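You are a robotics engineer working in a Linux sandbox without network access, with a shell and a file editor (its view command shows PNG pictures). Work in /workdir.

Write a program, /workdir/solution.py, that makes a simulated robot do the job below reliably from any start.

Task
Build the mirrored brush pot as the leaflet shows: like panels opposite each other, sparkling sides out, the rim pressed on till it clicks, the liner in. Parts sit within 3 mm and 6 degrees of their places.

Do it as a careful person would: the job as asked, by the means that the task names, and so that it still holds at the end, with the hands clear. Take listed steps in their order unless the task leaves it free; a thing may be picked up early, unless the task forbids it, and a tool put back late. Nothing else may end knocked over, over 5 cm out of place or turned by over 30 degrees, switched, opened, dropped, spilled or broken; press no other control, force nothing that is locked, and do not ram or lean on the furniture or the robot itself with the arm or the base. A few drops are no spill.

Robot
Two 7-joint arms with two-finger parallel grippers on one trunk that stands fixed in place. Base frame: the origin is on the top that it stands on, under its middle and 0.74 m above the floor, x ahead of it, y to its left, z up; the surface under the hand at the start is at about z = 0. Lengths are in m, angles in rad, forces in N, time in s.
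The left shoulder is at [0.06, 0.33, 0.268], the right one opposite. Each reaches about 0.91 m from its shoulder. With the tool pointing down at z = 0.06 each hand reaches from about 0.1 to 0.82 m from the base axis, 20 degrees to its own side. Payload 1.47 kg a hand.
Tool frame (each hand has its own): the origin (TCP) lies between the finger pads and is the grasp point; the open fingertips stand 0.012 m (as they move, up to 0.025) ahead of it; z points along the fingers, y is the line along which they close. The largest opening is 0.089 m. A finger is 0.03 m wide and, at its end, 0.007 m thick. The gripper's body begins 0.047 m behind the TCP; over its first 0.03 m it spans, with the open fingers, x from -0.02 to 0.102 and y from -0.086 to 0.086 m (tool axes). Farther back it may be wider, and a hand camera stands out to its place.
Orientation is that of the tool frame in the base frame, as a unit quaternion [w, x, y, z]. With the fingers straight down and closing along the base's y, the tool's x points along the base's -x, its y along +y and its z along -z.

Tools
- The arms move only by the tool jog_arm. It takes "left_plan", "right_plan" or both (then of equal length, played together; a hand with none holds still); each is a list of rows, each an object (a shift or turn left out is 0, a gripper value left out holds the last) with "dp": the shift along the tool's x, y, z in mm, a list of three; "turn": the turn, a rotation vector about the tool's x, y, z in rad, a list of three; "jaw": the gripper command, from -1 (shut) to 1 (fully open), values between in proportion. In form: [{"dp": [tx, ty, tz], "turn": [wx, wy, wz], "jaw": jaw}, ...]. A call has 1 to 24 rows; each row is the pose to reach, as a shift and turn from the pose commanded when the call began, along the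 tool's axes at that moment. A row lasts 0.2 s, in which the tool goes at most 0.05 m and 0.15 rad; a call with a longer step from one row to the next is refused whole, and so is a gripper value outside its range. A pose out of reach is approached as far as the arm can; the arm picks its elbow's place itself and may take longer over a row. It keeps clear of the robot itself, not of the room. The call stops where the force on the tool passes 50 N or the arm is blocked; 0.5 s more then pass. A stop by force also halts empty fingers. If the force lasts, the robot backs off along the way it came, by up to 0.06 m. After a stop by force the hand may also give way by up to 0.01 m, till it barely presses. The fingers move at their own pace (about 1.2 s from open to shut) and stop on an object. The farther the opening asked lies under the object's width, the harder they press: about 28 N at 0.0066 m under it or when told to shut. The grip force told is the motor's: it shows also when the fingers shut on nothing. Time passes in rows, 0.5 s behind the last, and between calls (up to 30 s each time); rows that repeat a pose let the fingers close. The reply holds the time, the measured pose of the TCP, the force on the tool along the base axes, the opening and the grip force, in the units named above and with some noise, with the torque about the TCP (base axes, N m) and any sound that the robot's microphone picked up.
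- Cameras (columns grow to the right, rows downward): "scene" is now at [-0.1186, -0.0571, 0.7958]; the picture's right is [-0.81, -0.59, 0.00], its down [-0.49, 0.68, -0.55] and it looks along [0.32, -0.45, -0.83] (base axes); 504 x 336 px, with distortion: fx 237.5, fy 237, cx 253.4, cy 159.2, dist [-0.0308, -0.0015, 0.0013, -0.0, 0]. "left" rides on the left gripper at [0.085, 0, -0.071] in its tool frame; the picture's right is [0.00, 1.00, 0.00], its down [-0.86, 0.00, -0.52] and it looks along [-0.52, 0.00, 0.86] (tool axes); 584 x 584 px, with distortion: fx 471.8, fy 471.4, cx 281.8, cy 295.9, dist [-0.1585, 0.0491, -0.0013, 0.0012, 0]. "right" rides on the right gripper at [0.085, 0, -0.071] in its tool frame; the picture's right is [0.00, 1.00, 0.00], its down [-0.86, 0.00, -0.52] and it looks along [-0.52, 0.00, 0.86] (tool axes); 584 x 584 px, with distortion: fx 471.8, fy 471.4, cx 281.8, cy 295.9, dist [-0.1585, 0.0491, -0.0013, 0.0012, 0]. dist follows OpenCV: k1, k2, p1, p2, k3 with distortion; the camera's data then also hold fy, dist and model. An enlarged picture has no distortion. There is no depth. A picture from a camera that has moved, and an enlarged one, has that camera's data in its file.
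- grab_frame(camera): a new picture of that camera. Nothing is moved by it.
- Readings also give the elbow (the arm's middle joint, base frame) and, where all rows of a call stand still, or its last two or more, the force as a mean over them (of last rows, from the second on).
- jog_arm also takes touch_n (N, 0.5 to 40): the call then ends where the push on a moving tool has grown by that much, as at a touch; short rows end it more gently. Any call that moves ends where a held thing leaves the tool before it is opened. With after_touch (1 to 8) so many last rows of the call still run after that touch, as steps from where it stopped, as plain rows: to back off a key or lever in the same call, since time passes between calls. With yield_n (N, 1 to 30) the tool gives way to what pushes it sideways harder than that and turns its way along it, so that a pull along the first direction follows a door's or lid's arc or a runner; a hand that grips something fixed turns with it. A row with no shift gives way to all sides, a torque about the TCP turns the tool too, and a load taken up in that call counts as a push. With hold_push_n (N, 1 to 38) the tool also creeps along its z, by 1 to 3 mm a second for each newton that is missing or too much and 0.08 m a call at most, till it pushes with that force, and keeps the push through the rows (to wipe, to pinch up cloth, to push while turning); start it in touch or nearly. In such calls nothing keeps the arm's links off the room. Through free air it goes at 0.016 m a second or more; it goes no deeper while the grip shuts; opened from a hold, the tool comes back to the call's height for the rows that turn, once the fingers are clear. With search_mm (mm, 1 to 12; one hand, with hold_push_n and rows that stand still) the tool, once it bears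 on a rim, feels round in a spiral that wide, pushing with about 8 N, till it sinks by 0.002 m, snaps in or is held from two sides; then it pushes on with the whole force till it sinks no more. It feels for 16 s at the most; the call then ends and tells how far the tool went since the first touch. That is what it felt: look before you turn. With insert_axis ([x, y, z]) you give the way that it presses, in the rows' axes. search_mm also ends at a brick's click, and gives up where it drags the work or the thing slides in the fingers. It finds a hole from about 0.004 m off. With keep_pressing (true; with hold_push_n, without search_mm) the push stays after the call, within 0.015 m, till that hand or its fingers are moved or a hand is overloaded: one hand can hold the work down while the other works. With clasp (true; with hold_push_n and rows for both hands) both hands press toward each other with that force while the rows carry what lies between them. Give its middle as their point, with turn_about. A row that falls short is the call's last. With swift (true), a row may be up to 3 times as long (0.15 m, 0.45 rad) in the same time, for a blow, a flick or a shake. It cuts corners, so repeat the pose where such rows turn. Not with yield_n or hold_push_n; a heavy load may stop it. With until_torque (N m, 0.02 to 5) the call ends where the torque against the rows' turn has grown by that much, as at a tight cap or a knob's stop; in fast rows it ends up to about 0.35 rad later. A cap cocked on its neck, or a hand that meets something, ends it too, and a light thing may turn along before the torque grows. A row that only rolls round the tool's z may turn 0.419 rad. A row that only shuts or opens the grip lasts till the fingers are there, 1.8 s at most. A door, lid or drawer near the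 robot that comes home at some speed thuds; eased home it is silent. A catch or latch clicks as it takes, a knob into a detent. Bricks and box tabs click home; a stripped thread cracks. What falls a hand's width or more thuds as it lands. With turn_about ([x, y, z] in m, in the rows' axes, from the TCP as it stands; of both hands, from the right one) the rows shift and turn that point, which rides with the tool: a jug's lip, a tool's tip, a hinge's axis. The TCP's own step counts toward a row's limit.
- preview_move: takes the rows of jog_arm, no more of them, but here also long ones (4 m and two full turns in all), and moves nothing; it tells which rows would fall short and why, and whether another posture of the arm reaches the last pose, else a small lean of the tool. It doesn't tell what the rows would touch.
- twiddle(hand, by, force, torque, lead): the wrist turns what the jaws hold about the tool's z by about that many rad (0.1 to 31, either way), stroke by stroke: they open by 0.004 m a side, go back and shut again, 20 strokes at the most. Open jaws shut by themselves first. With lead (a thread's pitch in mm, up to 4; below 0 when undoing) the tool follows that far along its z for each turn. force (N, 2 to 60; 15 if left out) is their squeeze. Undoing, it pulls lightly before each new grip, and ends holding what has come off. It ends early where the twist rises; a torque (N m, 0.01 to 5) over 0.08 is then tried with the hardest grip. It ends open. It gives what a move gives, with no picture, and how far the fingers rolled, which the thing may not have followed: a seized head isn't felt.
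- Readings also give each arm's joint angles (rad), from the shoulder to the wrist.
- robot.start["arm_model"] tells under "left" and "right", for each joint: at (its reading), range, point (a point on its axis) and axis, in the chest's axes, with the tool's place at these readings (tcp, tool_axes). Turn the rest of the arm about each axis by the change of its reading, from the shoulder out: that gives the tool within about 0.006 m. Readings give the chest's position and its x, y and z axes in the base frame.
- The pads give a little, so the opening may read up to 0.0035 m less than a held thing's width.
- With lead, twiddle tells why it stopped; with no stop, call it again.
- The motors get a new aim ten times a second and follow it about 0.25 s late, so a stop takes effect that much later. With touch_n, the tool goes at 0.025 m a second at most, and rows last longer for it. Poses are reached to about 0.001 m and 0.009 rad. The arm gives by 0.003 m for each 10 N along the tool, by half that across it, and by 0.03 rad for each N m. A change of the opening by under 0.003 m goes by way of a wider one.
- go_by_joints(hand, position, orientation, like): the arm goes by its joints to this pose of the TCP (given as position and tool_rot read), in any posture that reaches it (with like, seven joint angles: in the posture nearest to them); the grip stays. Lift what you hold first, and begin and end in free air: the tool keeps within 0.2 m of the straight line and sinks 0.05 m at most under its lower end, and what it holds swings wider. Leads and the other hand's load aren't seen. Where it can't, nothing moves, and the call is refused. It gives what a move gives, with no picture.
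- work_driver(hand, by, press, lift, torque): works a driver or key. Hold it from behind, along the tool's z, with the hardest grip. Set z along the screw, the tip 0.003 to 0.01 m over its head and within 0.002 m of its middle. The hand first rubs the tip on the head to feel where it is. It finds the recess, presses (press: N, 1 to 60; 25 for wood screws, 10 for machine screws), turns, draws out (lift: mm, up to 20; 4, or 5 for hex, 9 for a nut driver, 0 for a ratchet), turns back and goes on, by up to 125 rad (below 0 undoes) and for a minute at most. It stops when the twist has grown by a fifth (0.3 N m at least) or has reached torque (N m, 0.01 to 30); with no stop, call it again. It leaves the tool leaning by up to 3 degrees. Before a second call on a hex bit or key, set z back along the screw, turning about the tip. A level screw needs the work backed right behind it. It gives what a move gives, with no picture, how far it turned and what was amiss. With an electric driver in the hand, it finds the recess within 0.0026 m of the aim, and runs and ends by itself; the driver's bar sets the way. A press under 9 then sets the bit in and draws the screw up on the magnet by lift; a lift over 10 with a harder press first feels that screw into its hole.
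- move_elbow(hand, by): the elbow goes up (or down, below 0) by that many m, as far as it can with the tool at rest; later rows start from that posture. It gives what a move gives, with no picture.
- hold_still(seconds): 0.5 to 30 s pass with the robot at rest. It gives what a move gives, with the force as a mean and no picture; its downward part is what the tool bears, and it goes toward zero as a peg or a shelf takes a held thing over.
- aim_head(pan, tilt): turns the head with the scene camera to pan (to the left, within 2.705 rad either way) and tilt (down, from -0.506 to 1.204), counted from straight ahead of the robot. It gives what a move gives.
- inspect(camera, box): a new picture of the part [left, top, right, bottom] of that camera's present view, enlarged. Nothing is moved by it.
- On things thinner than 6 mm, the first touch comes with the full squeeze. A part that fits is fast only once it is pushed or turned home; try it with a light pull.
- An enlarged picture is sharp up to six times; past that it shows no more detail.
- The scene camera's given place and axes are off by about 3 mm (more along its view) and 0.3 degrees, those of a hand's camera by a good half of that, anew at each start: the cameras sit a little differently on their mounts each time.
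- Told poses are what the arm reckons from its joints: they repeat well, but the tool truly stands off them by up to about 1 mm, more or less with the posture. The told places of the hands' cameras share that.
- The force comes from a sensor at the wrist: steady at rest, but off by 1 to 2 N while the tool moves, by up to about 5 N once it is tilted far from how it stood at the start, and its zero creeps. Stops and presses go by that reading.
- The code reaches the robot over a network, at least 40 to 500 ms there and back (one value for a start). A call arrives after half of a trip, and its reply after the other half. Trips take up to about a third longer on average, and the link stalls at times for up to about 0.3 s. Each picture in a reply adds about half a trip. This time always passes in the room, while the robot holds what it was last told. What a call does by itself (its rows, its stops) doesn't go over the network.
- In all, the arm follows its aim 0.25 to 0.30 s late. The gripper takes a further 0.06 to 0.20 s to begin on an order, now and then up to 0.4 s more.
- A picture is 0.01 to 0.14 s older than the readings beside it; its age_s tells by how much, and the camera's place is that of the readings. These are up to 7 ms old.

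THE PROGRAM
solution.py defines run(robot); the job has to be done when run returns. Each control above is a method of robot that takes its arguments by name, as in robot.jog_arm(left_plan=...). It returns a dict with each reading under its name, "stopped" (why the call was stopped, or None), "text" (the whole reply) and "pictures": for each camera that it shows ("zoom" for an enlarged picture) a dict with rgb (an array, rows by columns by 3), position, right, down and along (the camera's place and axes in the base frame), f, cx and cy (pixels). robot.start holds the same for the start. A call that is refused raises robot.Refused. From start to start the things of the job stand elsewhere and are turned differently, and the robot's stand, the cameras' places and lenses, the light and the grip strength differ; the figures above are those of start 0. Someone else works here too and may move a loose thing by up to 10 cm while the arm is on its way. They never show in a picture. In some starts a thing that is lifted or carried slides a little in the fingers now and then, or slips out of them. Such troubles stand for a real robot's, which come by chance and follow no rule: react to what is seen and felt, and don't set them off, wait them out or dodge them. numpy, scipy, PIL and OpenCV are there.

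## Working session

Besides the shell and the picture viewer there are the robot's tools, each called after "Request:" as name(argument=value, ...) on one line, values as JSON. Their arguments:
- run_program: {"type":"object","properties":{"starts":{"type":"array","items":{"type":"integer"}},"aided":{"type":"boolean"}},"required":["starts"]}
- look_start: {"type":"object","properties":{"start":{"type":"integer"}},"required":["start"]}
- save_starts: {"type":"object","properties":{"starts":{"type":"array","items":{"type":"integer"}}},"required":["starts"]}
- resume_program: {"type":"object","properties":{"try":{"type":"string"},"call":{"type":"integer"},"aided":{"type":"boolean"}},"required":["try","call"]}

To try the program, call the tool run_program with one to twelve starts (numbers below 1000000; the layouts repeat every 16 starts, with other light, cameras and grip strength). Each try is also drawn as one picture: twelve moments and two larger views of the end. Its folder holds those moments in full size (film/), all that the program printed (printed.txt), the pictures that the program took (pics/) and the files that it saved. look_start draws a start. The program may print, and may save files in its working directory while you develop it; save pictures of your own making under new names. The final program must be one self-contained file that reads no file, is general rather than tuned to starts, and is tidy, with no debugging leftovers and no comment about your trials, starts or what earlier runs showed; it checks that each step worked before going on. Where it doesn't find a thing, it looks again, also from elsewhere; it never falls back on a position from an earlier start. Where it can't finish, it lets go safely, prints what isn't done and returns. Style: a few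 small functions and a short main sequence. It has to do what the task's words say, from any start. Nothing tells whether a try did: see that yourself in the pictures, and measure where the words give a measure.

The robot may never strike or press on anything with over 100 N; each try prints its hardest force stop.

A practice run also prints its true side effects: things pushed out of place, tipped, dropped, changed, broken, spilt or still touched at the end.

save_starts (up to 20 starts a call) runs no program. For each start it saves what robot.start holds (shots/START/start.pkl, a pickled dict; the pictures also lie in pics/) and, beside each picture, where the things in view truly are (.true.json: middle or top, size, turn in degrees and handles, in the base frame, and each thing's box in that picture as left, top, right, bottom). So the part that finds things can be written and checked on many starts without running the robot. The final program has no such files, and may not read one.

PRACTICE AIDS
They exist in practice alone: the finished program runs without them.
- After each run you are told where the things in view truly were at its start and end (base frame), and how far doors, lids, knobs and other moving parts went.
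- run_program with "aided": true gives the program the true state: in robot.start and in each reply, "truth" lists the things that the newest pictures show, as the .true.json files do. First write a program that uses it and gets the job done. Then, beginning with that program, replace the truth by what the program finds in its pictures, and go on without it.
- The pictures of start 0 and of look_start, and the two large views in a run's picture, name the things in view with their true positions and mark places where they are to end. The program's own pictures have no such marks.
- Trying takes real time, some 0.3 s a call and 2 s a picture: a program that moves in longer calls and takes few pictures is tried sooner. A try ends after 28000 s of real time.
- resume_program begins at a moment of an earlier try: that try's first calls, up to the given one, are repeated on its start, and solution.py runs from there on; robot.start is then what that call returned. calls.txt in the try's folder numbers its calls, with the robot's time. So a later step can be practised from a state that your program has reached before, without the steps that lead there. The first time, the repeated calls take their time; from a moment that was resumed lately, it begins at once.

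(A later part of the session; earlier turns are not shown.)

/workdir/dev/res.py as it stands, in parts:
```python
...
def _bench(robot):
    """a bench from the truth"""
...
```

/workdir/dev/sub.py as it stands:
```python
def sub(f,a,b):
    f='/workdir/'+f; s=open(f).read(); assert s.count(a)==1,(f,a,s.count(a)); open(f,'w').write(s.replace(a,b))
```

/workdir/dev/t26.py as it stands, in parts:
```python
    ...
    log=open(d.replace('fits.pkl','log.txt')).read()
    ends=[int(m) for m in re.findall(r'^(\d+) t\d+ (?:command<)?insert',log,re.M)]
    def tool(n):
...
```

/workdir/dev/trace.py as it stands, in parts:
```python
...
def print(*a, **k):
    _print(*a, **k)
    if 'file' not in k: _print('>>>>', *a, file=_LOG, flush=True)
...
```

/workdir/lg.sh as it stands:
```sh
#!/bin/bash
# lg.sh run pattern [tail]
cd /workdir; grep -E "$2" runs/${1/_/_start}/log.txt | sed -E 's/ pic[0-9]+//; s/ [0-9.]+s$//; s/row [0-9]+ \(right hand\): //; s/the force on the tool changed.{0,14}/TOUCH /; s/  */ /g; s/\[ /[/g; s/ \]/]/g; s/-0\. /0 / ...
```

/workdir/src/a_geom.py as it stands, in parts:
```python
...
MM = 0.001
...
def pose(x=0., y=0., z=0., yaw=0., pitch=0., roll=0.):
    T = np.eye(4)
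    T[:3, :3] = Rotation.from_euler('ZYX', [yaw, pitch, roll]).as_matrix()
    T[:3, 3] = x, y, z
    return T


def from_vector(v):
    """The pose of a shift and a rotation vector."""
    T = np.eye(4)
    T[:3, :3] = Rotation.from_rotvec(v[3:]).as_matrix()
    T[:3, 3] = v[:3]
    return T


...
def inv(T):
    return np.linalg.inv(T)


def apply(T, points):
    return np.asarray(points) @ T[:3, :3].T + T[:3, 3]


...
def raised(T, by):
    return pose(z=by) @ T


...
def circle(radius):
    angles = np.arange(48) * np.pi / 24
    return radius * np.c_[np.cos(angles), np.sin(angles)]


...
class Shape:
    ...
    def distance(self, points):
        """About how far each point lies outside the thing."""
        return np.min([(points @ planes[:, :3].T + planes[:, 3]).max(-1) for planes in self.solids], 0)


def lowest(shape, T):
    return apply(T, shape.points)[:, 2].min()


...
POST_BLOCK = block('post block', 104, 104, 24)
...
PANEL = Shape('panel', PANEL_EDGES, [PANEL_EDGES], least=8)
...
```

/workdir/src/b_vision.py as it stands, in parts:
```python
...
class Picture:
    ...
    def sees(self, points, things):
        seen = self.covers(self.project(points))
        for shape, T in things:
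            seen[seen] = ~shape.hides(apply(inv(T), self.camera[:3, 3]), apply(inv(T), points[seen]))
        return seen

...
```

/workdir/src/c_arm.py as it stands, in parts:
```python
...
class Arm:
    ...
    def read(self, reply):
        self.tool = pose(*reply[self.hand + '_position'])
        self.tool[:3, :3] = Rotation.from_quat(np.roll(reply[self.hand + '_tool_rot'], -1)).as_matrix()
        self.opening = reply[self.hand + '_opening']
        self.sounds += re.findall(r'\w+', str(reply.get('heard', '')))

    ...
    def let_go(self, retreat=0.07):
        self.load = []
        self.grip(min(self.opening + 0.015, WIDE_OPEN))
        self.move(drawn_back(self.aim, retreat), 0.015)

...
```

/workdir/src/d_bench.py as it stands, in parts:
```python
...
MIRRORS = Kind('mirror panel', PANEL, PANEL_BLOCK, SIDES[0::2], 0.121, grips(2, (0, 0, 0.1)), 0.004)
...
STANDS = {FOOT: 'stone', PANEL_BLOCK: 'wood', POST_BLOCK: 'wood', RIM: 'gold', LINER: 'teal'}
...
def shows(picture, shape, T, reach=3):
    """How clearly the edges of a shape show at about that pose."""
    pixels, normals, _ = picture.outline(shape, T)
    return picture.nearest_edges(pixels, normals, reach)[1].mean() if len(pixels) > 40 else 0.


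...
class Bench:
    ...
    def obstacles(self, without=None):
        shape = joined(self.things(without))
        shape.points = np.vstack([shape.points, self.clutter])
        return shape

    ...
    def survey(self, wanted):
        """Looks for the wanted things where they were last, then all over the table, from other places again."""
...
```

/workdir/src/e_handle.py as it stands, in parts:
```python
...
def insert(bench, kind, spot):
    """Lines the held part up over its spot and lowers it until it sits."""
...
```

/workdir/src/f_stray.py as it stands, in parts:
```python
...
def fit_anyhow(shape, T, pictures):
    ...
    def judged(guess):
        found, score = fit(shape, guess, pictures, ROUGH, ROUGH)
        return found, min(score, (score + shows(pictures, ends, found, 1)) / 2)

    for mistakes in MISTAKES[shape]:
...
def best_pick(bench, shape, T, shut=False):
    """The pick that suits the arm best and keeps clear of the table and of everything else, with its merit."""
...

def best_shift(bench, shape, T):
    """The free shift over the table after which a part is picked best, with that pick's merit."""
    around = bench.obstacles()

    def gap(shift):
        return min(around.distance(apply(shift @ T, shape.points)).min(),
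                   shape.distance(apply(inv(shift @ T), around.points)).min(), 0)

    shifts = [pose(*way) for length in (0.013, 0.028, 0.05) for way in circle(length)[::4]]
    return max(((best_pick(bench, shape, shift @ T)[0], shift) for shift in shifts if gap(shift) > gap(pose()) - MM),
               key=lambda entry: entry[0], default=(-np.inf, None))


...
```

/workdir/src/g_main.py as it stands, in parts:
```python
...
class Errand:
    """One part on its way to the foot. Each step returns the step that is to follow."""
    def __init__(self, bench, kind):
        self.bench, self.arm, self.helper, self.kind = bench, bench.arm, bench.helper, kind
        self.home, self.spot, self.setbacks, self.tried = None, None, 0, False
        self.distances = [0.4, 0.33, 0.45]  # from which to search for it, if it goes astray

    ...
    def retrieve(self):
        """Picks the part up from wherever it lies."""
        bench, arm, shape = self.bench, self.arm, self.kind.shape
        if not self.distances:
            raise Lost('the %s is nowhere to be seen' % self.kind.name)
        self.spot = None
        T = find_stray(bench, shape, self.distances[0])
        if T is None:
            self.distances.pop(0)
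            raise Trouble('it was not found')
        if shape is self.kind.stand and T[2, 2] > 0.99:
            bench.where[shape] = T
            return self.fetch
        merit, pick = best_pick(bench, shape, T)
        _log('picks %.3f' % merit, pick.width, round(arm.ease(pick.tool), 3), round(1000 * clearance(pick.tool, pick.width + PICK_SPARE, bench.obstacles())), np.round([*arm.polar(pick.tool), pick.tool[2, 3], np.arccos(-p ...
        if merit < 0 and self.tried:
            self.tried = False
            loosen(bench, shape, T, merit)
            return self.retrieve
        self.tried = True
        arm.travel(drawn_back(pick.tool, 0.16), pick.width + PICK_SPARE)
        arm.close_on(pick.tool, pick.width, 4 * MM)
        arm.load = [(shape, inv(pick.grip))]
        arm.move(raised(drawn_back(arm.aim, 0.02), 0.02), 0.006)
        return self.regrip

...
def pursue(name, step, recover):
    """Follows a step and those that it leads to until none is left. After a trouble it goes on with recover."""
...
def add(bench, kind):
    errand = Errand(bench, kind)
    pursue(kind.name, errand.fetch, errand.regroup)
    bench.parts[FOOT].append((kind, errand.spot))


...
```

Request:
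run_program(starts=[64,65,66,67,68,69,70,71], aided=true)

```text
start 64: the program ran to its end; ended at 2057 s after 999 calls; force stops 0; side effects: none; picture: runs/047_start64/film.png
truly, at the start (base frame, m): stone pot foot middle [0.213, -0.393, 0.012], turned 106.0 degrees; grooved post middle [0.194, -0.213, 0.079], turned 177.0 degrees; crushed mirror panel middle [0.289, -0.536, 0.064], turned -107.0 degrees; grooved post middle [0.191, -0.271, 0.079], turned 177.0 degrees; glitter panel middle [0.258, -0.625, 0.064], turned -107.0 degrees; grooved post middle [0.252, -0.216, 0.079], turned 177.0 degrees; crushed mirror panel middle [0.338, -0.551, 0.064], turned -107.0 degrees; grooved post middle [0.249, -0.274, 0.079], turned 177.0 degrees; glitter panel middle [0.308, -0.64, 0.064], turned -107.0 degrees; teal pot liner middle [0.113, -0.635, 0.068], turned -17.0 degrees; square pot rim middle [0.081, -0.177, 0.009], turned -176.0 degrees; braced canvas middle [0.27, 0.045, 0.008], turned 0.0 degrees; panel block middle [0.298, -0.588, 0.017], turned -107.0 degrees; short frame moulding middle [0.275, 0.166, 0.011], turned 180.0 degrees; post block middle [0.221, -0.244, 0.012], turned -93.0 degrees; brush pot leaflet middle [0.545, -0.362, 0.133], turned -91.0 degrees
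truly, at the end (base frame, m): stone pot foot middle [0.232, -0.391, 0.012], turned 112.0 degrees; grooved post middle [0.212, -0.438, 0.079], turned 23.0 degrees; crushed mirror panel middle [0.246, -0.424, 0.078], turned 22.0 degrees; grooved post middle [0.279, -0.41, 0.079], turned 112.0 degrees; grooved post middle [0.185, -0.371, 0.079], turned -68.0 degrees; crushed mirror panel middle [0.219, -0.358, 0.078], turned -158.0 degrees; grooved post middle [0.252, -0.344, 0.079], turned -158.0 degrees; glitter panel middle [0.198, -0.405, 0.078], turned -68.0 degrees; teal pot liner middle [0.232, -0.39, 0.092], turned 73.0 degrees; square pot rim middle [0.232, -0.391, 0.143], turned 22.0 degrees; panel block middle [0.299, -0.589, 0.017], turned -107.0 degrees; picture frame leaflet middle [0.569, 0.47, 0.133], turned -90.0 degrees; short frame moulding middle [0.275, 0.244, 0.011], turned 180.0 degrees; short frame moulding middle [0.275, 0.166, 0.011], turned 180.0 degrees; brush pot leaflet middle [0.545, -0.362, 0.133], turned -91.0 degrees
mirror panel: INJECTED drop
mirror panel: the fingers met something on their way
mirror panel: the fingers missed the part
mirror panel: the fingers missed the part
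mirror panel: the fingers missed the part
mirror panel: the fingers met something on their way
liner: INJECTED drop
The pot is built.
VERDICT 10 parts, worst mm/deg [1. 1.]

start 65: the program ran to its end; ended at 1387 s after 758 calls; force stops 0; side effects: none; picture: runs/047_start65/film.png
truly, at the start (base frame, m): stone pot foot middle [0.206, -0.226, 0.012], turned -87.0 degrees; grooved post middle [0.116, -0.051, 0.079], turned -178.0 degrees; crushed mirror panel middle [0.226, -0.379, 0.064], turned -62.0 degrees; grooved post middle [0.118, -0.109, 0.079], turned -178.0 degrees; glitter panel middle [0.268, -0.463, 0.064], turned -62.0 degrees; grooved post middle [0.174, -0.049, 0.079], turned -178.0 degrees; crushed mirror panel middle [0.272, -0.354, 0.064], turned -62.0 degrees; grooved post middle [0.176, -0.107, 0.079], turned -178.0 degrees; glitter panel middle [0.314, -0.438, 0.064], turned -62.0 degrees; teal pot liner middle [0.134, -0.455, 0.068], turned 61.0 degrees; square pot rim middle [0.36, -0.019, 0.009], turned -113.0 degrees; brush pot leaflet middle [0.525, -0.368, 0.133], turned -96.0 degrees; braced canvas middle [0.27, 0.195, 0.008], turned 0.0 degrees; post block middle [0.146, -0.079, 0.012], turned -88.0 degrees; panel block middle [0.27, -0.409, 0.017], turned -62.0 degrees
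truly, at the end (base frame, m): stone pot foot middle [0.206, -0.226, 0.012], turned -87.0 degrees; grooved post middle [0.24, -0.189, 0.079], turned -177.0 degrees; crushed mirror panel middle [0.242, -0.225, 0.078], turned 92.0 degrees; grooved post middle [0.244, -0.26, 0.079], turned 92.0 degrees; glitter panel middle [0.208, -0.262, 0.078], turned 2.0 degrees; grooved post middle [0.168, -0.192, 0.079], turned -86.0 degrees; crushed mirror panel middle [0.17, -0.228, 0.078], turned -87.0 degrees; grooved post middle [0.172, -0.264, 0.079], turned 2.0 degrees; glitter panel middle [0.204, -0.19, 0.078], turned -178.0 degrees; teal pot liner middle [0.206, -0.226, 0.092], turned 161.0 degrees; square pot rim middle [0.206, -0.226, 0.143], turned 92.0 degrees; panel block middle [0.27, -0.409, 0.017], turned -62.0 degrees; braced canvas middle [0.27, 0.195, 0.008], turned 0.0 degrees; brush pot leaflet middle [0.525, -0.368, 0.133], turned -96.0 degrees
mirror panel: INJECTED drop
liner: INJECTED drop
liner: it was not found
The pot is built.
VERDICT 10 parts, worst mm/deg [0.9 1. ]

start 66: the program ran to its end; ended at 1781 s after 880 calls; force stops 0; side effects: none; picture: runs/047_start66/film.png
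truly, at the start (base frame, m): stone pot foot middle [0.197, -0.33, 0.012], turned -94.0 degrees; grooved post middle [0.206, -0.169, 0.079], turned 180.0 degrees; crushed mirror panel middle [0.136, -0.54, 0.064], turned -68.0 degrees; grooved post middle [0.206, -0.227, 0.079], turned 180.0 degrees; glitter panel middle [0.169, -0.628, 0.064], turned -68.0 degrees; grooved post middle [0.264, -0.169, 0.079], turned 180.0 degrees; crushed mirror panel middle [0.184, -0.521, 0.064], turned -68.0 degrees; grooved post middle [0.264, -0.227, 0.079], turned 180.0 degrees; glitter panel middle [0.217, -0.609, 0.064], turned -68.0 degrees; teal pot liner middle [0.318, -0.53, 0.068], turned 175.0 degrees; square pot rim middle [0.111, -0.136, 0.009], turned 81.0 degrees; braced canvas middle [0.27, 0.095, 0.008], turned 0.0 degrees; panel block middle [0.176, -0.575, 0.017], turned -68.0 degrees; brush pot leaflet middle [0.528, -0.343, 0.133], turned -80.0 degrees; post block middle [0.235, -0.198, 0.012], turned -90.0 degrees; short frame moulding middle [0.275, 0.217, 0.011], turned -180.0 degrees
truly, at the end (base frame, m): stone pot foot middle [0.237, -0.327, 0.012], turned -100.0 degrees; grooved post middle [0.195, -0.357, 0.079], turned -11.0 degrees; crushed mirror panel middle [0.202, -0.321, 0.078], turned -100.0 degrees; grooved post middle [0.266, -0.369, 0.079], turned 80.0 degrees; glitter panel middle [0.231, -0.363, 0.078], turned -11.0 degrees; grooved post middle [0.279, -0.298, 0.079], turned 170.0 degrees; crushed mirror panel middle [0.273, -0.334, 0.078], turned -100.0 degrees; grooved post middle [0.208, -0.286, 0.079], turned -100.0 degrees; glitter panel middle [0.245, -0.292, 0.078], turned 170.0 degrees; teal pot liner middle [0.237,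 -0.327, 0.092], turned 24.0 degrees; square pot rim middle [0.237, -0.327, 0.143], turned 80.0 degrees; panel block middle [0.176, -0.575, 0.017], turned -68.0 degrees; short frame moulding middle [0.275, 0.295, 0.011], turned -180.0 degrees; short frame moulding middle [0.275, 0.217, 0.011], turned -180.0 degrees; picture frame leaflet middle [0.569, 0.52, 0.133], turned -90.0 degrees; brush pot leaflet middle [0.528, -0.343, 0.133], turned -80.0 degrees
post: it slipped out of the fingers
mirror panel: INJECTED drop
mirror panel: the fingers met something on their way
liner: INJECTED drop
liner: the fingers missed the part
liner: the fingers missed the part
liner: the fingers missed the part
The pot is built.
VERDICT 10 parts, worst mm/deg [1.8 1. ]

start 67: the program ran to its end; ended at 2314 s after 1048 calls; force stops 0; side effects: none; picture: runs/047_start67/film.png
truly, at the start (base frame, m): stone pot foot middle [0.22, -0.302, 0.012], turned -105.0 degrees; grooved post middle [0.161, -0.13, 0.079], turned 178.0 degrees; crushed mirror panel middle [0.257, -0.468, 0.064], turned -86.0 degrees; grooved post middle [0.158, -0.188, 0.079], turned 178.0 degrees; glitter panel middle [0.261, -0.562, 0.064], turned -86.0 degrees; grooved post middle [0.219, -0.132, 0.079], turned 178.0 degrees; crushed mirror panel middle [0.309, -0.464, 0.064], turned -86.0 degrees; grooved post middle [0.216, -0.19, 0.079], turned 178.0 degrees; glitter panel middle [0.313, -0.558, 0.064], turned -86.0 degrees; square pot rim middle [0.147, -0.009, 0.009], turned 105.0 degrees; brush pot leaflet middle [0.526, -0.322, 0.133], turned -102.0 degrees; panel block middle [0.285, -0.513, 0.017], turned -86.0 degrees; braced canvas middle [0.27, 0.145, 0.008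], turned 0.0 degrees; post block middle [0.188, -0.16, 0.012], turned -92.0 degrees; short frame moulding middle [0.275, 0.266, 0.011], turned 180.0 degrees
truly, at the end (base frame, m): stone pot foot middle [0.237, -0.303, 0.012], turned -110.0 degrees; grooved post middle [0.191, -0.325, 0.079], turned -20.0 degrees; crushed mirror panel middle [0.271, -0.316, 0.078], turned 70.0 degrees; grooved post middle [0.283, -0.282, 0.079], turned 160.0 degrees; glitter panel middle [0.225, -0.337, 0.078], turned -20.0 degrees; grooved post middle [0.258, -0.35, 0.079], turned 70.0 degrees; crushed mirror panel middle [0.203, -0.292, 0.078], turned -110.0 degrees; grooved post middle [0.215, -0.257, 0.079], turned -110.0 degrees; glitter panel middle [0.25, -0.27, 0.078], turned 160.0 degrees; teal pot liner middle [0.238, -0.303, 0.092], turned 41.0 degrees; square pot rim middle [0.237, -0.303, 0.143], turned -20.0 degrees; panel block middle [0.285, -0.513, 0.017], turned -85.0 degrees; short frame moulding middle [0.275, 0.344, 0.011], turned 180.0 degrees; short frame moulding middle [0.275, 0.266, 0.011], turned 180.0 degrees; braced canvas middle [0.27, 0.145, 0.008], turned 0.0 degrees; picture frame leaflet middle [0.569, 0.57, 0.133], turned -90.0 degrees
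mirror panel: INJECTED drop
mirror panel: the fingers missed the part
mirror panel: the fingers missed the part
mirror panel: the fingers missed the part
mirror panel: the fingers missed the part
mirror panel: the fingers missed the part
mirror panel: the fingers missed the part
rim: INJECTED drop
The pot is built.
VERDICT 10 parts, worst mm/deg [1.3 0. ]

start 68: the program ran to its end; ended at 698 s after 422 calls; force stops 0; side effects: none; picture: runs/047_start68/film.png
truly, at the start (base frame, m): stone pot foot middle [0.297, -0.35, 0.012], turned 75.0 degrees; grooved post middle [0.116, -0.172, 0.079], turned 174.0 degrees; crushed mirror panel middle [0.118, -0.497, 0.064], turned -81.0 degrees; grooved post middle [0.11, -0.23, 0.079], turned 174.0 degrees; glitter panel middle [0.129, -0.591, 0.064], turned -81.0 degrees; grooved post middle [0.173, -0.178, 0.079], turned 174.0 degrees; crushed mirror panel middle [0.169, -0.49, 0.064], turned -81.0 degrees; grooved post middle [0.168, -0.235, 0.079], turned 174.0 degrees; glitter panel middle [0.18, -0.583, 0.064], turned -81.0 degrees; teal pot liner middle [0.106, -0.73, 0.068], turned 41.0 degrees; square pot rim middle [0.342, -0.066, 0.009], turned 44.0 degrees; braced canvas middle [0.27, 0.095, 0.008], turned 0.0 degrees; brush pot leaflet middle [0.539, -0.41, 0.133], turned -80.0 degrees; panel block middle [0.149, -0.54, 0.017], turned -81.0 degrees; post block middle [0.142, -0.204, 0.012], turned -96.0 degrees; short frame moulding middle [0.275, 0.216, 0.011], turned 180.0 degrees
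truly, at the end (base frame, m): stone pot foot middle [0.297, -0.35, 0.012], turned 75.0 degrees; grooved post middle [0.271, -0.306, 0.079], turned -105.0 degrees; crushed mirror panel middle [0.261, -0.341, 0.078], turned -105.0 degrees; grooved post middle [0.253, -0.376, 0.079], turned -14.0 degrees; glitter panel middle [0.305, -0.315, 0.078], turned 165.0 degrees; grooved post middle [0.322, -0.395, 0.079], turned 76.0 degrees; crushed mirror panel middle [0.331, -0.359, 0.078], turned 75.0 degrees; grooved post middle [0.341, -0.325, 0.079], turned 165.0 degrees; glitter panel middle [0.288, -0.385, 0.078], turned -15.0 degrees; teal pot liner middle [0.297, -0.351, 0.092], turned 27.0 degrees; square pot rim middle [0.297, -0.35, 0.143], turned 75.0 degrees; short frame moulding middle [0.275, 0.294, 0.011], turned 180.0 degrees; panel block middle [0.149, -0.54, 0.017], turned -81.0 degrees; short frame moulding middle [0.275, 0.216, 0.011], turned 180.0 degrees; picture frame leaflet middle [0.569, 0.52, 0.133], turned -90.0 degrees; brush pot leaflet middle [0.539, -0.41, 0.133], turned -80.0 degrees
mirror panel: INJECTED drop
rim: INJECTED drop
The pot is built.
VERDICT 10 parts, worst mm/deg [1.3 1. ]

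start 69: the program ran to its end; ended at 2742 s after 1309 calls; force stops 0; side effects: none; picture: runs/047_start69/film.png
truly, at the start (base frame, m): stone pot foot middle [0.191, -0.39, 0.012], turned -9.0 degrees; grooved post middle [0.24, -0.189, 0.079], turned 172.0 degrees; crushed mirror panel middle [0.242, -0.571, 0.064], turned -56.0 degrees; grooved post middle [0.233, -0.247, 0.079], turned 172.0 degrees; glitter panel middle [0.292, -0.65, 0.064], turned -56.0 degrees; grooved post middle [0.298, -0.197, 0.079], turned 172.0 degrees; crushed mirror panel middle [0.285, -0.542, 0.064], turned -56.0 degrees; grooved post middle [0.29, -0.254, 0.079], turned 172.0 degrees; glitter panel middle [0.335, -0.621, 0.064], turned -56.0 degrees; teal pot liner middle [0.086, -0.526, 0.068], turned -93.0 degrees; square pot rim middle [0.064, -0.195, 0.009], turned 82.0 degrees; braced canvas middle [0.27, 0.045, 0.008], turned 0.0 degrees; brush pot leaflet middle [0.528, -0.354, 0.133], turned -99.0 degrees; post block middle [0.265, -0.222, 0.012], turned -98.0 degrees; panel block middle [0.288, -0.596, 0.017], turned -56.0 degrees
truly, at the end (base frame, m): stone pot foot middle [0.226, -0.401, 0.012], turned -2.0 degrees; grooved post middle [0.192, -0.363, 0.079], turned -92.0 degrees; crushed mirror panel middle [0.19, -0.399, 0.078], turned -93.0 degrees; grooved post middle [0.189, -0.435, 0.079], turned -2.0 degrees; glitter panel middle [0.229, -0.364, 0.078], turned -2.0 degrees; grooved post middle [0.264, -0.366, 0.079], turned 178.0 degrees; crushed mirror panel middle [0.262, -0.403, 0.078], turned 87.0 degrees; grooved post middle [0.261, -0.438, 0.079], turned 88.0 degrees; glitter panel middle [0.225, -0.437, 0.078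], turned -2.0 degrees; teal pot liner middle [-0.305, -0.676, -0.708], turned 102.0 degrees; square pot rim middle [0.226, -0.401, 0.143], turned -3.0 degrees; panel block middle [0.289, -0.596, 0.017], turned -56.0 degrees; short frame moulding middle [0.275, 0.244, 0.011], turned 180.0 degrees; short frame moulding middle [0.275, 0.166, 0.011], turned 180.0 degrees; brush pot leaflet middle [0.528, -0.354, 0.133], turned -99.0 degrees
glitter panel: INJECTED drop
glitter panel: it slipped out of the fingers
glitter panel: it slipped out of the fingers
liner: INJECTED drop
liner: it was not found
liner: it was not found
liner: it was not found
Not set in: liner (the liner is nowhere to be seen).
VERDICT 9 parts, worst mm/deg [2. 1.]

start 70: the program ran to its end; ended at 1332 s after 604 calls; force stops 0; side effects: none; picture: runs/047_start70/film.png
truly, at the start (base frame, m): stone pot foot middle [0.234, -0.387, 0.012], turned 0.0 degrees; grooved post middle [0.272, -0.215, 0.079], turned -168.0 degrees; crushed mirror panel middle [0.211, -0.546, 0.064], turned -82.0 degrees; grooved post middle [0.284, -0.271, 0.079], turned -168.0 degrees; glitter panel middle [0.22, -0.64, 0.064], turned -82.0 degrees; grooved post middle [0.328, -0.203, 0.079], turned -168.0 degrees; crushed mirror panel middle [0.262, -0.54, 0.064], turned -82.0 degrees; grooved post middle [0.341, -0.259, 0.079], turned -168.0 degrees; glitter panel middle [0.271, -0.633, 0.064], turned -82.0 degrees; teal pot liner middle [0.369, -0.444, 0.068], turned -90.0 degrees; square pot rim middle [0.231, -0.105, 0.009], turned 172.0 degrees; braced canvas middle [0.27, 0.045, 0.008], turned 0.0 degrees; panel block middle [0.241, -0.59, 0.017], turned -82.0 degrees; post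 block middle [0.306, -0.237, 0.012], turned -78.0 degrees; short frame moulding middle [0.275, 0.167, 0.011], turned -180.0 degrees; brush pot leaflet middle [0.534, -0.36, 0.133], turned -90.0 degrees
truly, at the end (base frame, m): stone pot foot middle [0.234, -0.388, 0.012], turned 0.0 degrees; grooved post middle [0.199, -0.352, 0.079], turned -89.0 degrees; crushed mirror panel middle [0.233, -0.424, 0.078], turned 1.0 degrees; grooved post middle [0.198, -0.424, 0.079], turned -1.0 degrees; glitter panel middle [0.199, -0.388, 0.078], turned -91.0 degrees; grooved post middle [0.27, -0.352, 0.079], turned 178.0 degrees; crushed mirror panel middle [0.234, -0.352, 0.078], turned 180.0 degrees; grooved post middle [0.27, -0.424, 0.079], turned 89.0 degrees; glitter panel middle [0.27, -0.388, 0.078], turned -90.0 degrees; teal pot liner middle [0.234, -0.388, 0.092], turned -92.0 degrees; square pot rim middle [0.234, -0.388, 0.143], turned 0.0 degrees; panel block middle [0.241, -0.59, 0.017], turned -82.0 degrees; picture frame leaflet middle [0.569, 0.47, 0.133], turned -90.0 degrees; short frame moulding middle [0.275, 0.167, 0.011], turned -180.0 degrees; brush pot leaflet middle [0.534, -0.36, 0.133], turned -90.0 degrees
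glitter panel: INJECTED drop
rim: INJECTED drop
The pot is built.
VERDICT 10 parts, worst mm/deg [1. 2.]

start 71: the program ran to its end; ended at 1735 s after 962 calls; force stops 0; side effects: none; picture: runs/047_start71/film.png
truly, at the start (base frame, m): stone pot foot middle [0.222, -0.344, 0.012], turned 115.0 degrees; grooved post middle [0.148, -0.143, 0.079], turned 175.0 degrees; crushed mirror panel middle [0.237, -0.509, 0.064], turned -108.0 degrees; grooved post middle [0.142, -0.201, 0.079], turned 175.0 degrees; glitter panel middle [0.205, -0.597, 0.064], turned -108.0 degrees; grooved post middle [0.205, -0.148, 0.079], turned 175.0 degrees; crushed mirror panel middle [0.287, -0.525, 0.064], turned -108.0 degrees; grooved post middle [0.2, -0.206, 0.079], turned 175.0 degrees; glitter panel middle [0.254, -0.614, 0.064], turned -108.0 degrees; teal pot liner middle [0.08, -0.479, 0.068], turned 53.0 degrees; square pot rim middle [0.173, -0.038, 0.009], turned 83.0 degrees; braced canvas middle [0.27, 0.095, 0.008], turned 0.0 degrees; post block middle [0.174, -0.174, 0.012], turned -95.0 degrees; panel block middle [0.246, -0.561, 0.017], turned -108.0 degrees; short frame moulding middle [0.275, 0.217, 0.011], turned -180.0 degrees
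truly, at the end (base frame, m): stone pot foot middle [0.24, -0.339, 0.012], turned 121.0 degrees; grooved post middle [0.289, -0.351, 0.079], turned 120.0 degrees; crushed mirror panel middle [0.258, -0.369, 0.078], turned 30.0 degrees; grooved post middle [0.227, -0.388, 0.079], turned 31.0 degrees; crushed mirror panel middle [0.222, -0.307, 0.078], turned -150.0 degrees; grooved post middle [0.253, -0.29, 0.079], turned -149.0 degrees; glitter panel middle [0.271, -0.32, 0.078], turned 120.0 degrees; teal pot liner middle [0.695, 0.144, 0.027], turned -153.0 degrees; square pot rim middle [0.24, -0.339, 0.143], turned -60.0 degrees; panel block middle [0.246, -0.561, 0.017], turned -109.0 degrees; short frame moulding middle [0.275, 0.295, 0.011], turned -180.0 degrees; brush pot leaflet middle [0.506, -0.458, 0.133], turned -81.0 degrees; short frame moulding middle [0.275, 0.217, 0.011], turned -180.0 degrees; picture frame leaflet middle [0.569, 0.52, 0.133], turned -90.0 degrees; braced canvas middle [0.27, 0.095, 0.008], turned 0.0 degrees
glitter panel: INJECTED drop
liner: INJECTED drop
liner: it was not found
liner: it was not found
liner: it was not found
Not set in: liner (the liner is nowhere to be seen).
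VERDICT 6 parts, worst mm/deg [1. 1.]
```

```bash
cd /workdir; for r in 67 64 66; do echo "=== $r"; grep -E -B4 "^>>>>.*missed" runs/047_start$r/log.txt | grep -E "grip|>>>>" | sed -E 's/ t[0-9]+//; s/command<//; s/  */ /g; s/ e[0-9]+ q7.*//' | cut -c1-110 | head -14;  grep -E -B1 "^picks" runs/047_start$r/log.txt | grep -v '^--' | sed -E 's/ pic[0-9]+ fit_anyhow<find_stray//; s/  */ /g; s/\[[^]]*\] ERR/ERR/' | cut -c1-110 | paste - - | head -12; done
```

```text
=== 67
263 grip [ 355.1 -235.4 34.4] F [ 2.8 -0.5 3.4] o52.5 g1
>>>> mirror panel: the fingers missed the part
353 grip [ 345.9 -228.9 36.7] F [ 3.4 -0.6 6.5] o52.5 g1
>>>> mirror panel: the fingers missed the part
443 grip [ 345.8 -229.6 36.7] F [ 4.4 -0.7 4.5] o51.9 g2
>>>> mirror panel: the fingers missed the part
547 grip [ 344.7 -244.7 37.3] F [ 3.1 -0.6 7.2] o52.8 g2
>>>> mirror panel: the fingers missed the part
637 grip [ 341. -245.3 38.4] F [-4.9 -3.3 21.2] o55.7 g17
>>>> mirror panel: the fingers missed the part
730 grip [ 343.8 -244.3 36.9] F [-3. -2.8 20.2] o57.7 g23
>>>> mirror panel: the fingers missed the part
 fit#95 panel 0.62 ERR [ 0.6 -1.7 -0.4] yaw 0.6 tilt 90/90.0 19.6s	picks -0.067 0.062 0.019 1 [0.31, 0.31, 0.03, 0.41]
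 fit#99 panel 0.54 ERR [ 0.1 -1.9 -0.9] yaw -179.6 tilt 90/89.8 18.8s	picks -0.040 0.062 0.019 6 [0.34, 0.3, 0.03, 0.43]
 fit#106 panel 0.51 ERR [ 0.1 -1.7 -0.4] yaw -0.4 tilt 90/89.2 12.9s	picks -0.054 0.062 0.019 6 [0.34, 0.3, 0.03, 0.44]
 fit#110 panel 0.53 ERR [-0.1 -1.2 -0.6] yaw -179.5 tilt 90/89.5 12.5s	picks -0.028 0.062 0.019 6 [0.34, 0.3, 0.03, 0.43]
 fit#117 panel 0.55 ERR [ 0.1 -1.2 -0.5] yaw -179.8 tilt 90/89.7 12.4s	picks -0.045 0.062 0.018 6 [0.34, 0.3, 0.03, 0.45]
 fit#124 panel 0.49 ERR [ 0. -1.3 -0.1] yaw 0.5 tilt 90/89.2 20.1s	picks -0.046 0.062 0.019 5 [0.3, 0.29, 0.03, 0.44]
 fit#132 panel 0.58 ERR [-0.2 -1.4 -0.4] yaw 0.1 tilt 90/89.8 21.1s	picks -0.053 0.062 0.019 5 [0.29, 0.29, 0.03, 0.44]
 fit#136 panel 0.60 ERR [ 0.4 -1.6 -0. ] yaw 180.0 tilt 90/89.7 20.3s	picks -0.057 0.062 0.019 3 [0.29, 0.29, 0.03, 0.45]
 fit#143 panel 0.55 ERR [ 0.8 -1.6 -0.5] yaw -179.5 tilt 90/89.6 21.4s	picks -0.053 0.062 0.019 3 [0.29, 0.29, 0.03, 0.45]
 fit#147 panel 0.55 ERR [-0.1 -1.3 -1.1] yaw 0.0 tilt 90/89.4 20.1s	picks -0.067 0.062 -0.001 4 [0.29, 0.3, 0.03, 0.43]
 fit#155 panel 0.57 ERR [-0.1 -1.3 -0.8] yaw 0.1 tilt 90/89.6 16.7s	picks -0.064 0.062 -0.001 5 [0.29, 0.3, 0.03, 0.43]
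 fit#162 panel 0.51 ERR [ 0.1 -1.3 -0.8] yaw 179.5 tilt 90/89.6 17.0s	picks -0.028 0.062 0.025 10 [0.36, 0.3, 0.02, 0.25]
=== 64
358 grip [ 210.6 -496. 37.3] F [ 1.4 -2.6 11. ] o52.4 g4
>>>> mirror panel: the fingers missed the part
451 grip [ 209.1 -493. 37.9] F [-3.9 2.8 20.4] o56.0 g16
>>>> mirror panel: the fingers missed the part
559 grip [ 206.1 -496.6 38. ] F [-3.3 2.1 17. ] o54.7 g16
>>>> mirror panel: the fingers missed the part
 fit#95 panel 0.59 ERR [0.7 1.2 0. ] yaw 179.7 tilt 90/90.5 17.0s	picks -0.125 0.062 0.02 -5 [-0.83, 0.22, 0.03, 0.5]
 fit#99 panel 0.61 ERR [ 0.7 1.1 -0.1] yaw 179.7 tilt 90/90.6 17.2s	picks -0.122 0.062 0.02 -5 [-0.83, 0.22, 0.03, 0.5]
 fit#108 panel 0.55 ERR [ 0.4 0.5 -0.3] yaw 179.8 tilt 90/90.3 11.1s	picks -0.125 0.062 0.02 -4 [-0.83, 0.22, 0.03, 0.48]
 fit#112 panel 0.64 ERR [ 0.5 1.2 -0.2] yaw -0.3 tilt 90/89.7 12.3s	picks -0.146 0.062 0.0 -4 [-0.83, 0.22, 0.03, 0.49]
 fit#120 panel 0.61 ERR [ 0.2 0.6 -0.5] yaw -0.0 tilt 90/89.6 10.7s	picks -0.143 0.062 0.0 -5 [-0.83, 0.22, 0.03, 0.49]
 fit#127 panel 0.53 ERR [ 0.2 1.4 -1. ] yaw 179.4 tilt 90/90.6 14.0s	picks -0.117 0.062 0.001 -4 [-0.83, 0.22, 0.03, 0.46]
 fit#136 panel 0.57 ERR [ 0.2 0.8 -0.4] yaw 179.6 tilt 90/90.7 16.9s	picks -0.092 0.062 0.001 -2 [-0.85, 0.22, 0.03, 0.45]
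 fit#140 panel 0.62 ERR [-0.2 1.6 0.1] yaw 179.6 tilt 90/90.7 20.5s	picks -0.126 0.062 -0.019 -3 [-0.85, 0.22, 0.03, 0.45]
 fit#149 panel 0.57 ERR [ 0.3 0.9 -0.8] yaw 179.8 tilt 92/88.9 17.8s	picks -0.087 0.062 0.022 -7 [-0.6, 0.25, 0.03, 0.42]
 fit#153 panel 0.58 ERR [ 0.2 0.8 -0.6] yaw 179.9 tilt 92/91.2 17.0s	picks -0.096 0.062 0.022 -9 [-0.6, 0.25, 0.03, 0.42]
 fit#161 panel 0.58 ERR [-0. 0.9 -0.7] yaw 179.4 tilt 90/89.8 15.6s	picks 0.066 0.062 0.03 14 [-1.03, 0.22, 0.02, 0.02]
 fit#232 pic931 top_shows<find_stray mouth 0.30 [-0.7 -3.3 0.1 0. -0. 0. ] 0.0s	picks 0.062 0.054 0.023 5 [-0.38, 0.3, 0.04, 0.3]
=== 66
647 grip [ 104.5 -518.2 99. ] F [-0.6 0.6 -0.5] o43.7 g0
>>>> liner: the fingers missed the part
699 grip [ 73.9 -529.7 110.9] F [ 0. 1.1 -0.5] o43.7 g0
>>>> liner: the fingers missed the part
751 grip [ 125.7 -510.1 92.6] F [0.1 1. 0. ] o43.7 g0
>>>> liner: the fingers missed the part
 fit#43 post 0.65 ERR [ 0.8 -0.9 -0.5] yaw 166.4 tilt 90/90.5 39.3s	picks -0.010 0.016 0.02 -3 [-0.23, 0.15, 0.05, 0.52]
 fit#103 panel 0.50 ERR [ 1.3 0.4 -0.3] yaw 179.8 tilt 90/89.2 10.2s	picks 0.002 0.062 0.03 -3 [-0.72, 0.24, 0.02, 0.02]
 fit#107 panel 0.52 ERR [ 1.1 0.3 -0.6] yaw 179.8 tilt 90/89.8 10.7s	picks -0.006 0.062 0.03 -4 [-0.48, 0.24, 0.02, 0.02]
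 fit#116 panel 0.52 ERR [ 0.8 1.3 -0.6] yaw 179.7 tilt 90/89.0 10.8s	picks -0.007 0.062 0.03 -4 [-0.52, 0.24, 0.02, 0.02]
 fit#203 pic640 top_shows<find_stray mouth 0.03 [-1.1 0.9 0. -0. -0. 0. ] 0.0s	picks 0.081 0.054 0.028 40 [-1.34, 0.19, 0.1, 0.08]
 fit#209 pic692 top_shows<find_stray mouth 0.05 [-0.5 0.9 -0. -0. -0. -0. ] 0.0s	picks 0.075 0.054 0.028 19 [-1.5, 0.2, 0.11, 0.08]
 fit#215 pic744 top_shows<find_stray mouth 0.11 [ 1.8 -1.6 -0.6 0. 0. 0. ] 0.0s	picks 0.079 0.054 0.027 22 [-1.22, 0.19, 0.09, 0.16]
 fit#221 pic797 top_shows<find_stray mouth 0.86 [ 1.1 -0.5 -0. -0. -0. 0. ] 0.0s	picks 0.075 0.054 0.028 10 [-0.85, 0.2, 0.07, 0.08]
```

```bash
cd /workdir && ./lg.sh 047_66 'anyhow.* liner|TRUTH.*liner' | cut -c1-140 | tail -22; python3 - <<'EOF'
import glob,re
out=[]
for f in sorted(glob.glob('/workdir/runs/0[234]*/log.txt')):
    L=open(f).read().split('\n')
    for i,l in enumerate(L):
        m=re.match(r'picks (-?[\d.]+) ([\d.]+) ',l)
        if m:
            n=next((x for x in L[i+1:] if x.startswith(('>>>>','== step','loosen'))),'')
            if not n.startswith('loosen'): out.append((float(m[1]),m[2][2:],'OK' if 'regrip' in n else 'x'))
print(' '.join('%.3f/%s/%s'%o for o in sorted(out) if o[0]<0.03))
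EOF
```

```text
 ## TRUTH moved teal pot liner [0.318, -0.53, 0.068] 175.0 -> [0.321, -0.532, 0.068] 175.0 0
 ## TRUTH moved teal pot liner [0.321, -0.532, 0.068] 175.0 -> [0.234, -0.468, 0.045] 170.0 71
 fit#198 fit_anyhow<find_stray liner 0.76 [1.2 -1.1 0.3 -0.2 -0.7 0] ERR [-0.5 -1.3 -1.6] yaw -0.1 tilt 71/70.8
 fit#199 fit_anyhow<find_stray liner 0.14 [0.1 -0.1 0.1 0.3 0.3 -0] ERR [-104.8 -42.6 -4.2] yaw -0.2 tilt 71/69.4
 fit#200 fit_anyhow<find_stray liner 0.18 [-0.7 0.3 138 2.8 -3.8 0] ERR [233.2 198.3 -38.1] yaw 0.1 tilt 71/103.1
 fit#201 fit_anyhow<find_stray liner 0.65 [-0.4 0.5 134.4 0.3 -0.2 -0.1] ERR [-119.4 -46.3 42.2] yaw 0.1 tilt 71/70.7
 fit#204 fit_anyhow<find_stray liner 0.74 [1.3 -0.5 0.3 0.3 -0.9 -0] ERR [-0.4 -1.4 -1.6] yaw -0.0 tilt 71/70.7
 fit#205 fit_anyhow<find_stray liner 0.14 [0 0.1 0.1 -0.3 0.1 -0] ERR [-103.1 -43.9 -5.2] yaw 0.1 tilt 71/68.4
 fit#206 fit_anyhow<find_stray liner 0.09 [-1.4 0.5 137.1 -1.5 -5.3 -0] ERR [-48.4 -116.9 -0.1] yaw -0.3 tilt 71/104.0
 fit#207 fit_anyhow<find_stray liner 0.65 [-0.5 0.2 134.6 0.4 -0.2 -0.3] ERR [-119.3 -46.4 42.5] yaw -0.0 tilt 71/70.6
 fit#210 fit_anyhow<find_stray liner 0.76 [1.3 0.4 0 0.6 -0.3 0] ERR [-0.3 -1.2 -1.1] yaw 0.1 tilt 71/70.6
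 fit#211 fit_anyhow<find_stray liner 0.14 [-0.8 4.2 -132.6 7.7 -5.3 -0.2] ERR [42.3 124.2 169.5] yaw -0.1 tilt 71/161.6
 fit#212 fit_anyhow<find_stray liner 0.05 [-0.1 0 136.5 0 -0.2 -0] ERR [-45.9 -115.8 -0.2] yaw 0.1 tilt 71/65.6
 fit#213 fit_anyhow<find_stray liner 0.64 [0.3 0.8 134.4 0.2 -0.5 0] ERR [-119.3 -45.4 43.3] yaw 0.2 tilt 71/71.1
 fit#216 fit_anyhow<find_stray liner 0.75 [-0.3 0.6 0.1 0.1 1 0] ERR [-0.2 -0.7 -0.5] yaw -0.0 tilt 71/109.2
 fit#217 fit_anyhow<find_stray liner 0.23 [0 0.1 0.4 -0.1 0.1 -0] ERR [95.6 207.7 -75.5] yaw -0.1 tilt 71/83.7
 fit#218 fit_anyhow<find_stray liner 0.24 [0.2 -0.2 135.9 0.8 0.2 -0] ERR [97 207.7 -78.2] yaw -0.3 tilt 71/98.5
 fit#219 fit_anyhow<find_stray liner 0.65 [-0.6 -0.8 1.6 -0.2 -0.1 -0.1] ERR [0.8 -0.2 -1.9] yaw -0.1 tilt 71/109.2
-0.143/062/x -0.125/062/x -0.125/062/x -0.116/062/x -0.092/062/x -0.090/062/x -0.087/062/x -0.067/062/x -0.067/062/x -0.064/062/x -0.056/062/x -0.054/062/x -0.053/062/x -0.053/062/x -0.045/062/x -0.026/062/x -0.010/016/OK -0.007/062/OK 0.002/062/x 0.011/062/x 0.024/019/OK
```

```bash
cd /workdir && python3 - <<'EOF'
import sys; sys.path.insert(0,'dev')
from sub import sub
sub('src/f_stray.py', """        return found, min(score, (score + shows(pictures, ends, found, 1)) / 2)
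""", """        in_view = np.mean([picture.sees(apply(found, shape.points), []) for picture in pictures.pictures])
        return found, in_view * min(score, (score + shows(pictures, ends, found, 1)) / 2)
""")
sub('src/f_stray.py', '''def best_shift(bench, shape, T):
    """The free shift over the table after which a part is picked best, with that pick's merit."""
    around = bench.obstacles()

    def gap(shift):
        return min(around.distance(apply(shift @ T, shape.points)).min(),
                   shape.distance(apply(inv(shift @ T), around.points)).min(), 0)

    shifts = [pose(*way) for length in (0.013, 0.028, 0.05) for way in circle(length)[::4]]
    return max(((best_pick(bench, shape, shift @ T)[0], shift) for shift in shifts if gap(shift) > gap(pose()) - MM),
               key=lambda entry: entry[0], default=(-np.inf, None))
''', '''def fallen(shape, T):
    """The pose of a part once it has slid off whatever it leans on."""
    up, middle = T[:3, np.argmax(np.abs(T[2, :3]) / np.ptp(shape.points, axis=0))], pose(*apply(T, shape.middle))
    turn = Rotation.align_vectors([(0, 0, np.sign(up[2]))], [up])[0].as_rotvec()
    T = middle @ from_vector(np.r_[0, 0, 0, turn]) @ inv(middle) @ T
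    return raised(T, -lowest(shape, T))


def best_shift(bench, shape, T):
    """The free shift over the table after which a part is picked best, with that pick's merit."""
    around, flat = bench.obstacles(), fallen(shape, T)

    def gap(T):
        return min(around.distance(apply(T, shape.points)).min(), shape.distance(apply(inv(T), around.points)).min())

    def merit(shift):
        return best_pick(bench, shape, shift @ (flat if gap(shift @ flat) > 0 else T))[0]

    shifts = [pose(*way) for length in (0.013, 0.028, 0.05) for way in circle(length)[::4]]
    return max(((merit(shift), shift) for shift in shifts if gap(shift @ T) > min(gap(T), 0) - MM),
               key=lambda entry: entry[0], default=(-np.inf, None))
''')
sub('src/g_main.py', """        self.home, self.spot, self.setbacks, self.tried = None, None, 0, False
""", """        self.home, self.spot, self.setbacks = None, None, 0
        self.least_merit = -0.02  # of a pick that is worth trying
""")
sub('src/g_main.py', """        if merit < 0 and self.tried:
            self.tried = False
""", """        if merit < self.least_merit:
            self.least_merit -= 0.02
""")
sub('src/g_main.py', "        self.tried = True\n", "        self.least_merit = 0.\n")
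EOF
for r in 67 64; do grep -B1 -m1 "INJECTED" runs/047_start$r/log.txt | cut -c1-80; grep -B1 -m1 "step.*retrieve" runs/047_start$r/log.txt | cut -c1-80; done
cat > dev/x3.py <<'EOF'


def _run(robot):
    bench = _bench(robot); arm = bench.arm; arm.wall = -.95; bench.parts[POST_BLOCK] = []; lost = arm.tool
    arm.let_go(); bench.survey(list(STANDS)); arm.lost_at = lost
    e = Errand(bench, MIRRORS); bench.strays.add(PANEL); e.regrip = lambda: None
    pursue("panel", e.retrieve, e.regroup)
EOF
./mk.sh dev/res.py dev/trace.py dev/x3.py
```

```text
199 t339 command<grip [ 293.9 -394.6  316.9] F [0.1 0.1 0.2] o0.0 g23 e506 q7 -1
>>>> mirror panel: INJECTED drop
   fit#91 pic224 sits<sits_after_all panel 0.20 [-0.1  0.   0.5  0.2  0.  -0. ] 
== step mirror panel retrieve
200 t316 command<grip [ 284.8 -420.3  314.6] F [-0.3  0.1  0.7] o0.0 g23 e505 q7
>>>> mirror panel: INJECTED drop
   fit#91 pic225 sits<sits_after_all panel 0.19 [-0.7  0.1  1.4 -0.5 -0.3  0.2] 
== step mirror panel retrieve
1595 solution.py
```

Request:
resume_program(try="047_start67", call=200, aided=true)

```text
start 67: the program ran to its end; ended at 682 s after 141 calls; force stops 0; side effects: pot panel2 is still touched; picture: runs/048_start67/film.png
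truly, at the start (base frame, m): stone pot foot middle [0.22, -0.302, 0.012], turned -105.0 degrees; grooved post middle [0.161, -0.13, 0.079], turned 178.0 degrees; crushed mirror panel middle [0.257, -0.468, 0.064], turned -86.0 degrees; grooved post middle [0.158, -0.188, 0.079], turned 178.0 degrees; glitter panel middle [0.261, -0.562, 0.064], turned -86.0 degrees; grooved post middle [0.219, -0.132, 0.079], turned 178.0 degrees; crushed mirror panel middle [0.309, -0.464, 0.064], turned -86.0 degrees; grooved post middle [0.216, -0.19, 0.079], turned 178.0 degrees; glitter panel middle [0.313, -0.558, 0.064], turned -86.0 degrees; square pot rim middle [0.147, -0.009, 0.009], turned 105.0 degrees; brush pot leaflet middle [0.526, -0.322, 0.133], turned -102.0 degrees; panel block middle [0.285, -0.513, 0.017], turned -86.0 degrees; braced canvas middle [0.27, 0.145, 0.008], turned 0.0 degrees; post block middle [0.188, -0.16, 0.012], turned -92.0 degrees; short frame moulding middle [0.275, 0.266, 0.011], turned 180.0 degrees
truly, at the end (base frame, m): stone pot foot middle [0.234, -0.304, 0.012], turned -109.0 degrees; grooved post middle [0.189, -0.326, 0.079], turned -18.0 degrees; crushed mirror panel middle [0.269, -0.316, 0.078], turned 71.0 degrees; grooved post middle [0.28, -0.281, 0.079], turned 162.0 degrees; grooved post middle [0.257, -0.349, 0.079], turned 71.0 degrees; crushed mirror panel middle [0.338, -0.268, 0.041], turned 175.0 degrees; grooved post middle [0.212, -0.258, 0.079], turned -109.0 degrees; teal pot liner middle [0.159, -0.591, 0.068], turned 152.0 degrees; square pot rim middle [0.147, -0.009, 0.009], turned 105.0 degrees; post block middle [0.188, -0.16, 0.012], turned -92.0 degrees; brush pot leaflet middle [0.541, -0.324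, 0.133], turned -101.0 degrees; panel block middle [0.285, -0.513, 0.017], turned -85.0 degrees; short frame moulding middle [0.275, 0.344, 0.011], turned 180.0 degrees; short frame moulding middle [0.275, 0.266, 0.011], turned 180.0 degrees; braced canvas middle [0.27, 0.145, 0.008], turned 0.0 degrees; picture frame leaflet middle [0.569, 0.57, 0.133], turned -90.0 degrees
 po1-1 [0 0] t0 | pa01 [1 0] t0 | po-11 [1 0] t0 | po11 [1 0] t0 | po-1-1 [0 0] t0
panel: the fingers missed the part
VERDICT 5 parts, worst mm/deg [1. 1.]
```

Request:
resume_program(try="047_start64", call=201, aided=true)

```text
start 64: the program ran to its end; ended at 1053 s after 294 calls; force stops 0; side effects: pot panel2 is still touched; picture: runs/049_start64/film.png
truly, at the start (base frame, m): stone pot foot middle [0.213, -0.393, 0.012], turned 106.0 degrees; grooved post middle [0.194, -0.213, 0.079], turned 177.0 degrees; crushed mirror panel middle [0.289, -0.536, 0.064], turned -107.0 degrees; grooved post middle [0.191, -0.271, 0.079], turned 177.0 degrees; glitter panel middle [0.258, -0.625, 0.064], turned -107.0 degrees; grooved post middle [0.252, -0.216, 0.079], turned 177.0 degrees; crushed mirror panel middle [0.338, -0.551, 0.064], turned -107.0 degrees; grooved post middle [0.249, -0.274, 0.079], turned 177.0 degrees; glitter panel middle [0.308, -0.64, 0.064], turned -107.0 degrees; teal pot liner middle [0.113, -0.635, 0.068], turned -17.0 degrees; square pot rim middle [0.081, -0.177, 0.009], turned -176.0 degrees; braced canvas middle [0.27, 0.045, 0.008], turned 0.0 degrees; panel block middle [0.298, -0.588, 0.017], turned -107.0 degrees; short frame moulding middle [0.275, 0.166, 0.011], turned 180.0 degrees; post block middle [0.221, -0.244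, 0.012], turned -93.0 degrees; brush pot leaflet middle [0.545, -0.362, 0.133], turned -91.0 degrees
truly, at the end (base frame, m): stone pot foot middle [0.232, -0.391, 0.012], turned 112.0 degrees; grooved post middle [0.212, -0.438, 0.079], turned 24.0 degrees; crushed mirror panel middle [0.245, -0.424, 0.078], turned 21.0 degrees; grooved post middle [0.279, -0.411, 0.079], turned 112.0 degrees; glitter panel middle [0.26, -0.625, 0.064], turned -108.0 degrees; grooved post middle [0.185, -0.371, 0.079], turned -68.0 degrees; crushed mirror panel middle [0.2, -0.522, 0.041], turned -80.0 degrees; grooved post middle [0.252, -0.344, 0.079], turned -158.0 degrees; glitter panel middle [0.309, -0.641, 0.064], turned -108.0 degrees; teal pot liner middle [0.115, -0.635, 0.068], turned -23.0 degrees; square pot rim middle [0.081, -0.177, 0.009], turned -176.0 degrees; panel block middle [0.3, -0.589, 0.017], turned -108.0 degrees; post block middle [0.221, -0.244, 0.012], turned -93.0 degrees; picture frame leaflet middle [0.569, 0.47, 0.133], turned -90.0 degrees; short frame moulding middle [0.275, 0.244, 0.011], turned 180.0 degrees; brush pot leaflet middle [0.545, -0.362, 0.133], turned -91.0 degrees
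 po-11 [0 0] t0 | pa-10 [ 0 -1] t0 | po-1-1 [0 0] t0 | po11 [0 0] t0 | po1-1 [0 0] t0
panel: the fingers missed the part
VERDICT 5 parts, worst mm/deg [0.6 2. ]
```

```bash
cd /workdir && for r in 048_67 049_64; do ./lg.sh $r '^picks|^loosen|>>>>' | cut -c1-120; done
```

```text
>>>> po1-1 [0 0] t0 | pa01 [1 0] t0 | po-11 [1 0] t0 | po11 [1 0] t0 | po-1-1 [0 0] t0
picks -0.081 0.062 0.02 -1 [0.27, 0.3, 0.03, 0.4]
loosen -0.081 0.068 [28 0]
picks -0.039 0.062 0.02 6 [0.27, 0.3, 0.03, 0.41]
>>>> panel: the fingers missed the part
picks 0.043 0.062 0.03 2 [0.33, 0.3, 0.02, 0.01]
>>>> VERDICT 5 parts, worst mm/deg [1 1]
>>>> po-11 [0 0] t0 | pa-10 [0 -1] t0 | po-1-1 [0 0] t0 | po11 [0 0] t0 | po1-1 [0 0] t0
picks -0.132 0.062 0.02 -12 [-0.83, 0.22, 0.03, 0.49]
loosen -0.132 -0.036 [-11.3 -6.5]
picks -0.087 0.062 0.02 -1 [-0.89, 0.21, 0.03, 0.51]
loosen -0.087 0.066 [-25 -43.3]
picks -0.109 0.062 0.02 -4 [-0.9, 0.21, 0.03, 0.5]
loosen -0.109 0.066 [-25 -43.3]
picks -0.061 0.062 0.02 7 [-0.92, 0.21, 0.03, 0.48]
>>>> panel: the fingers missed the part
picks -0.050 0.062 0.001 5 [-0.92, 0.21, 0.03, 0.44]
loosen -0.050 0.068 [-43.3 -25]
picks 0.068 0.062 0.03 7 [-1.02, 0.23, 0.02, 0.01]
>>>> VERDICT 5 parts, worst mm/deg [0.6 2]
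```

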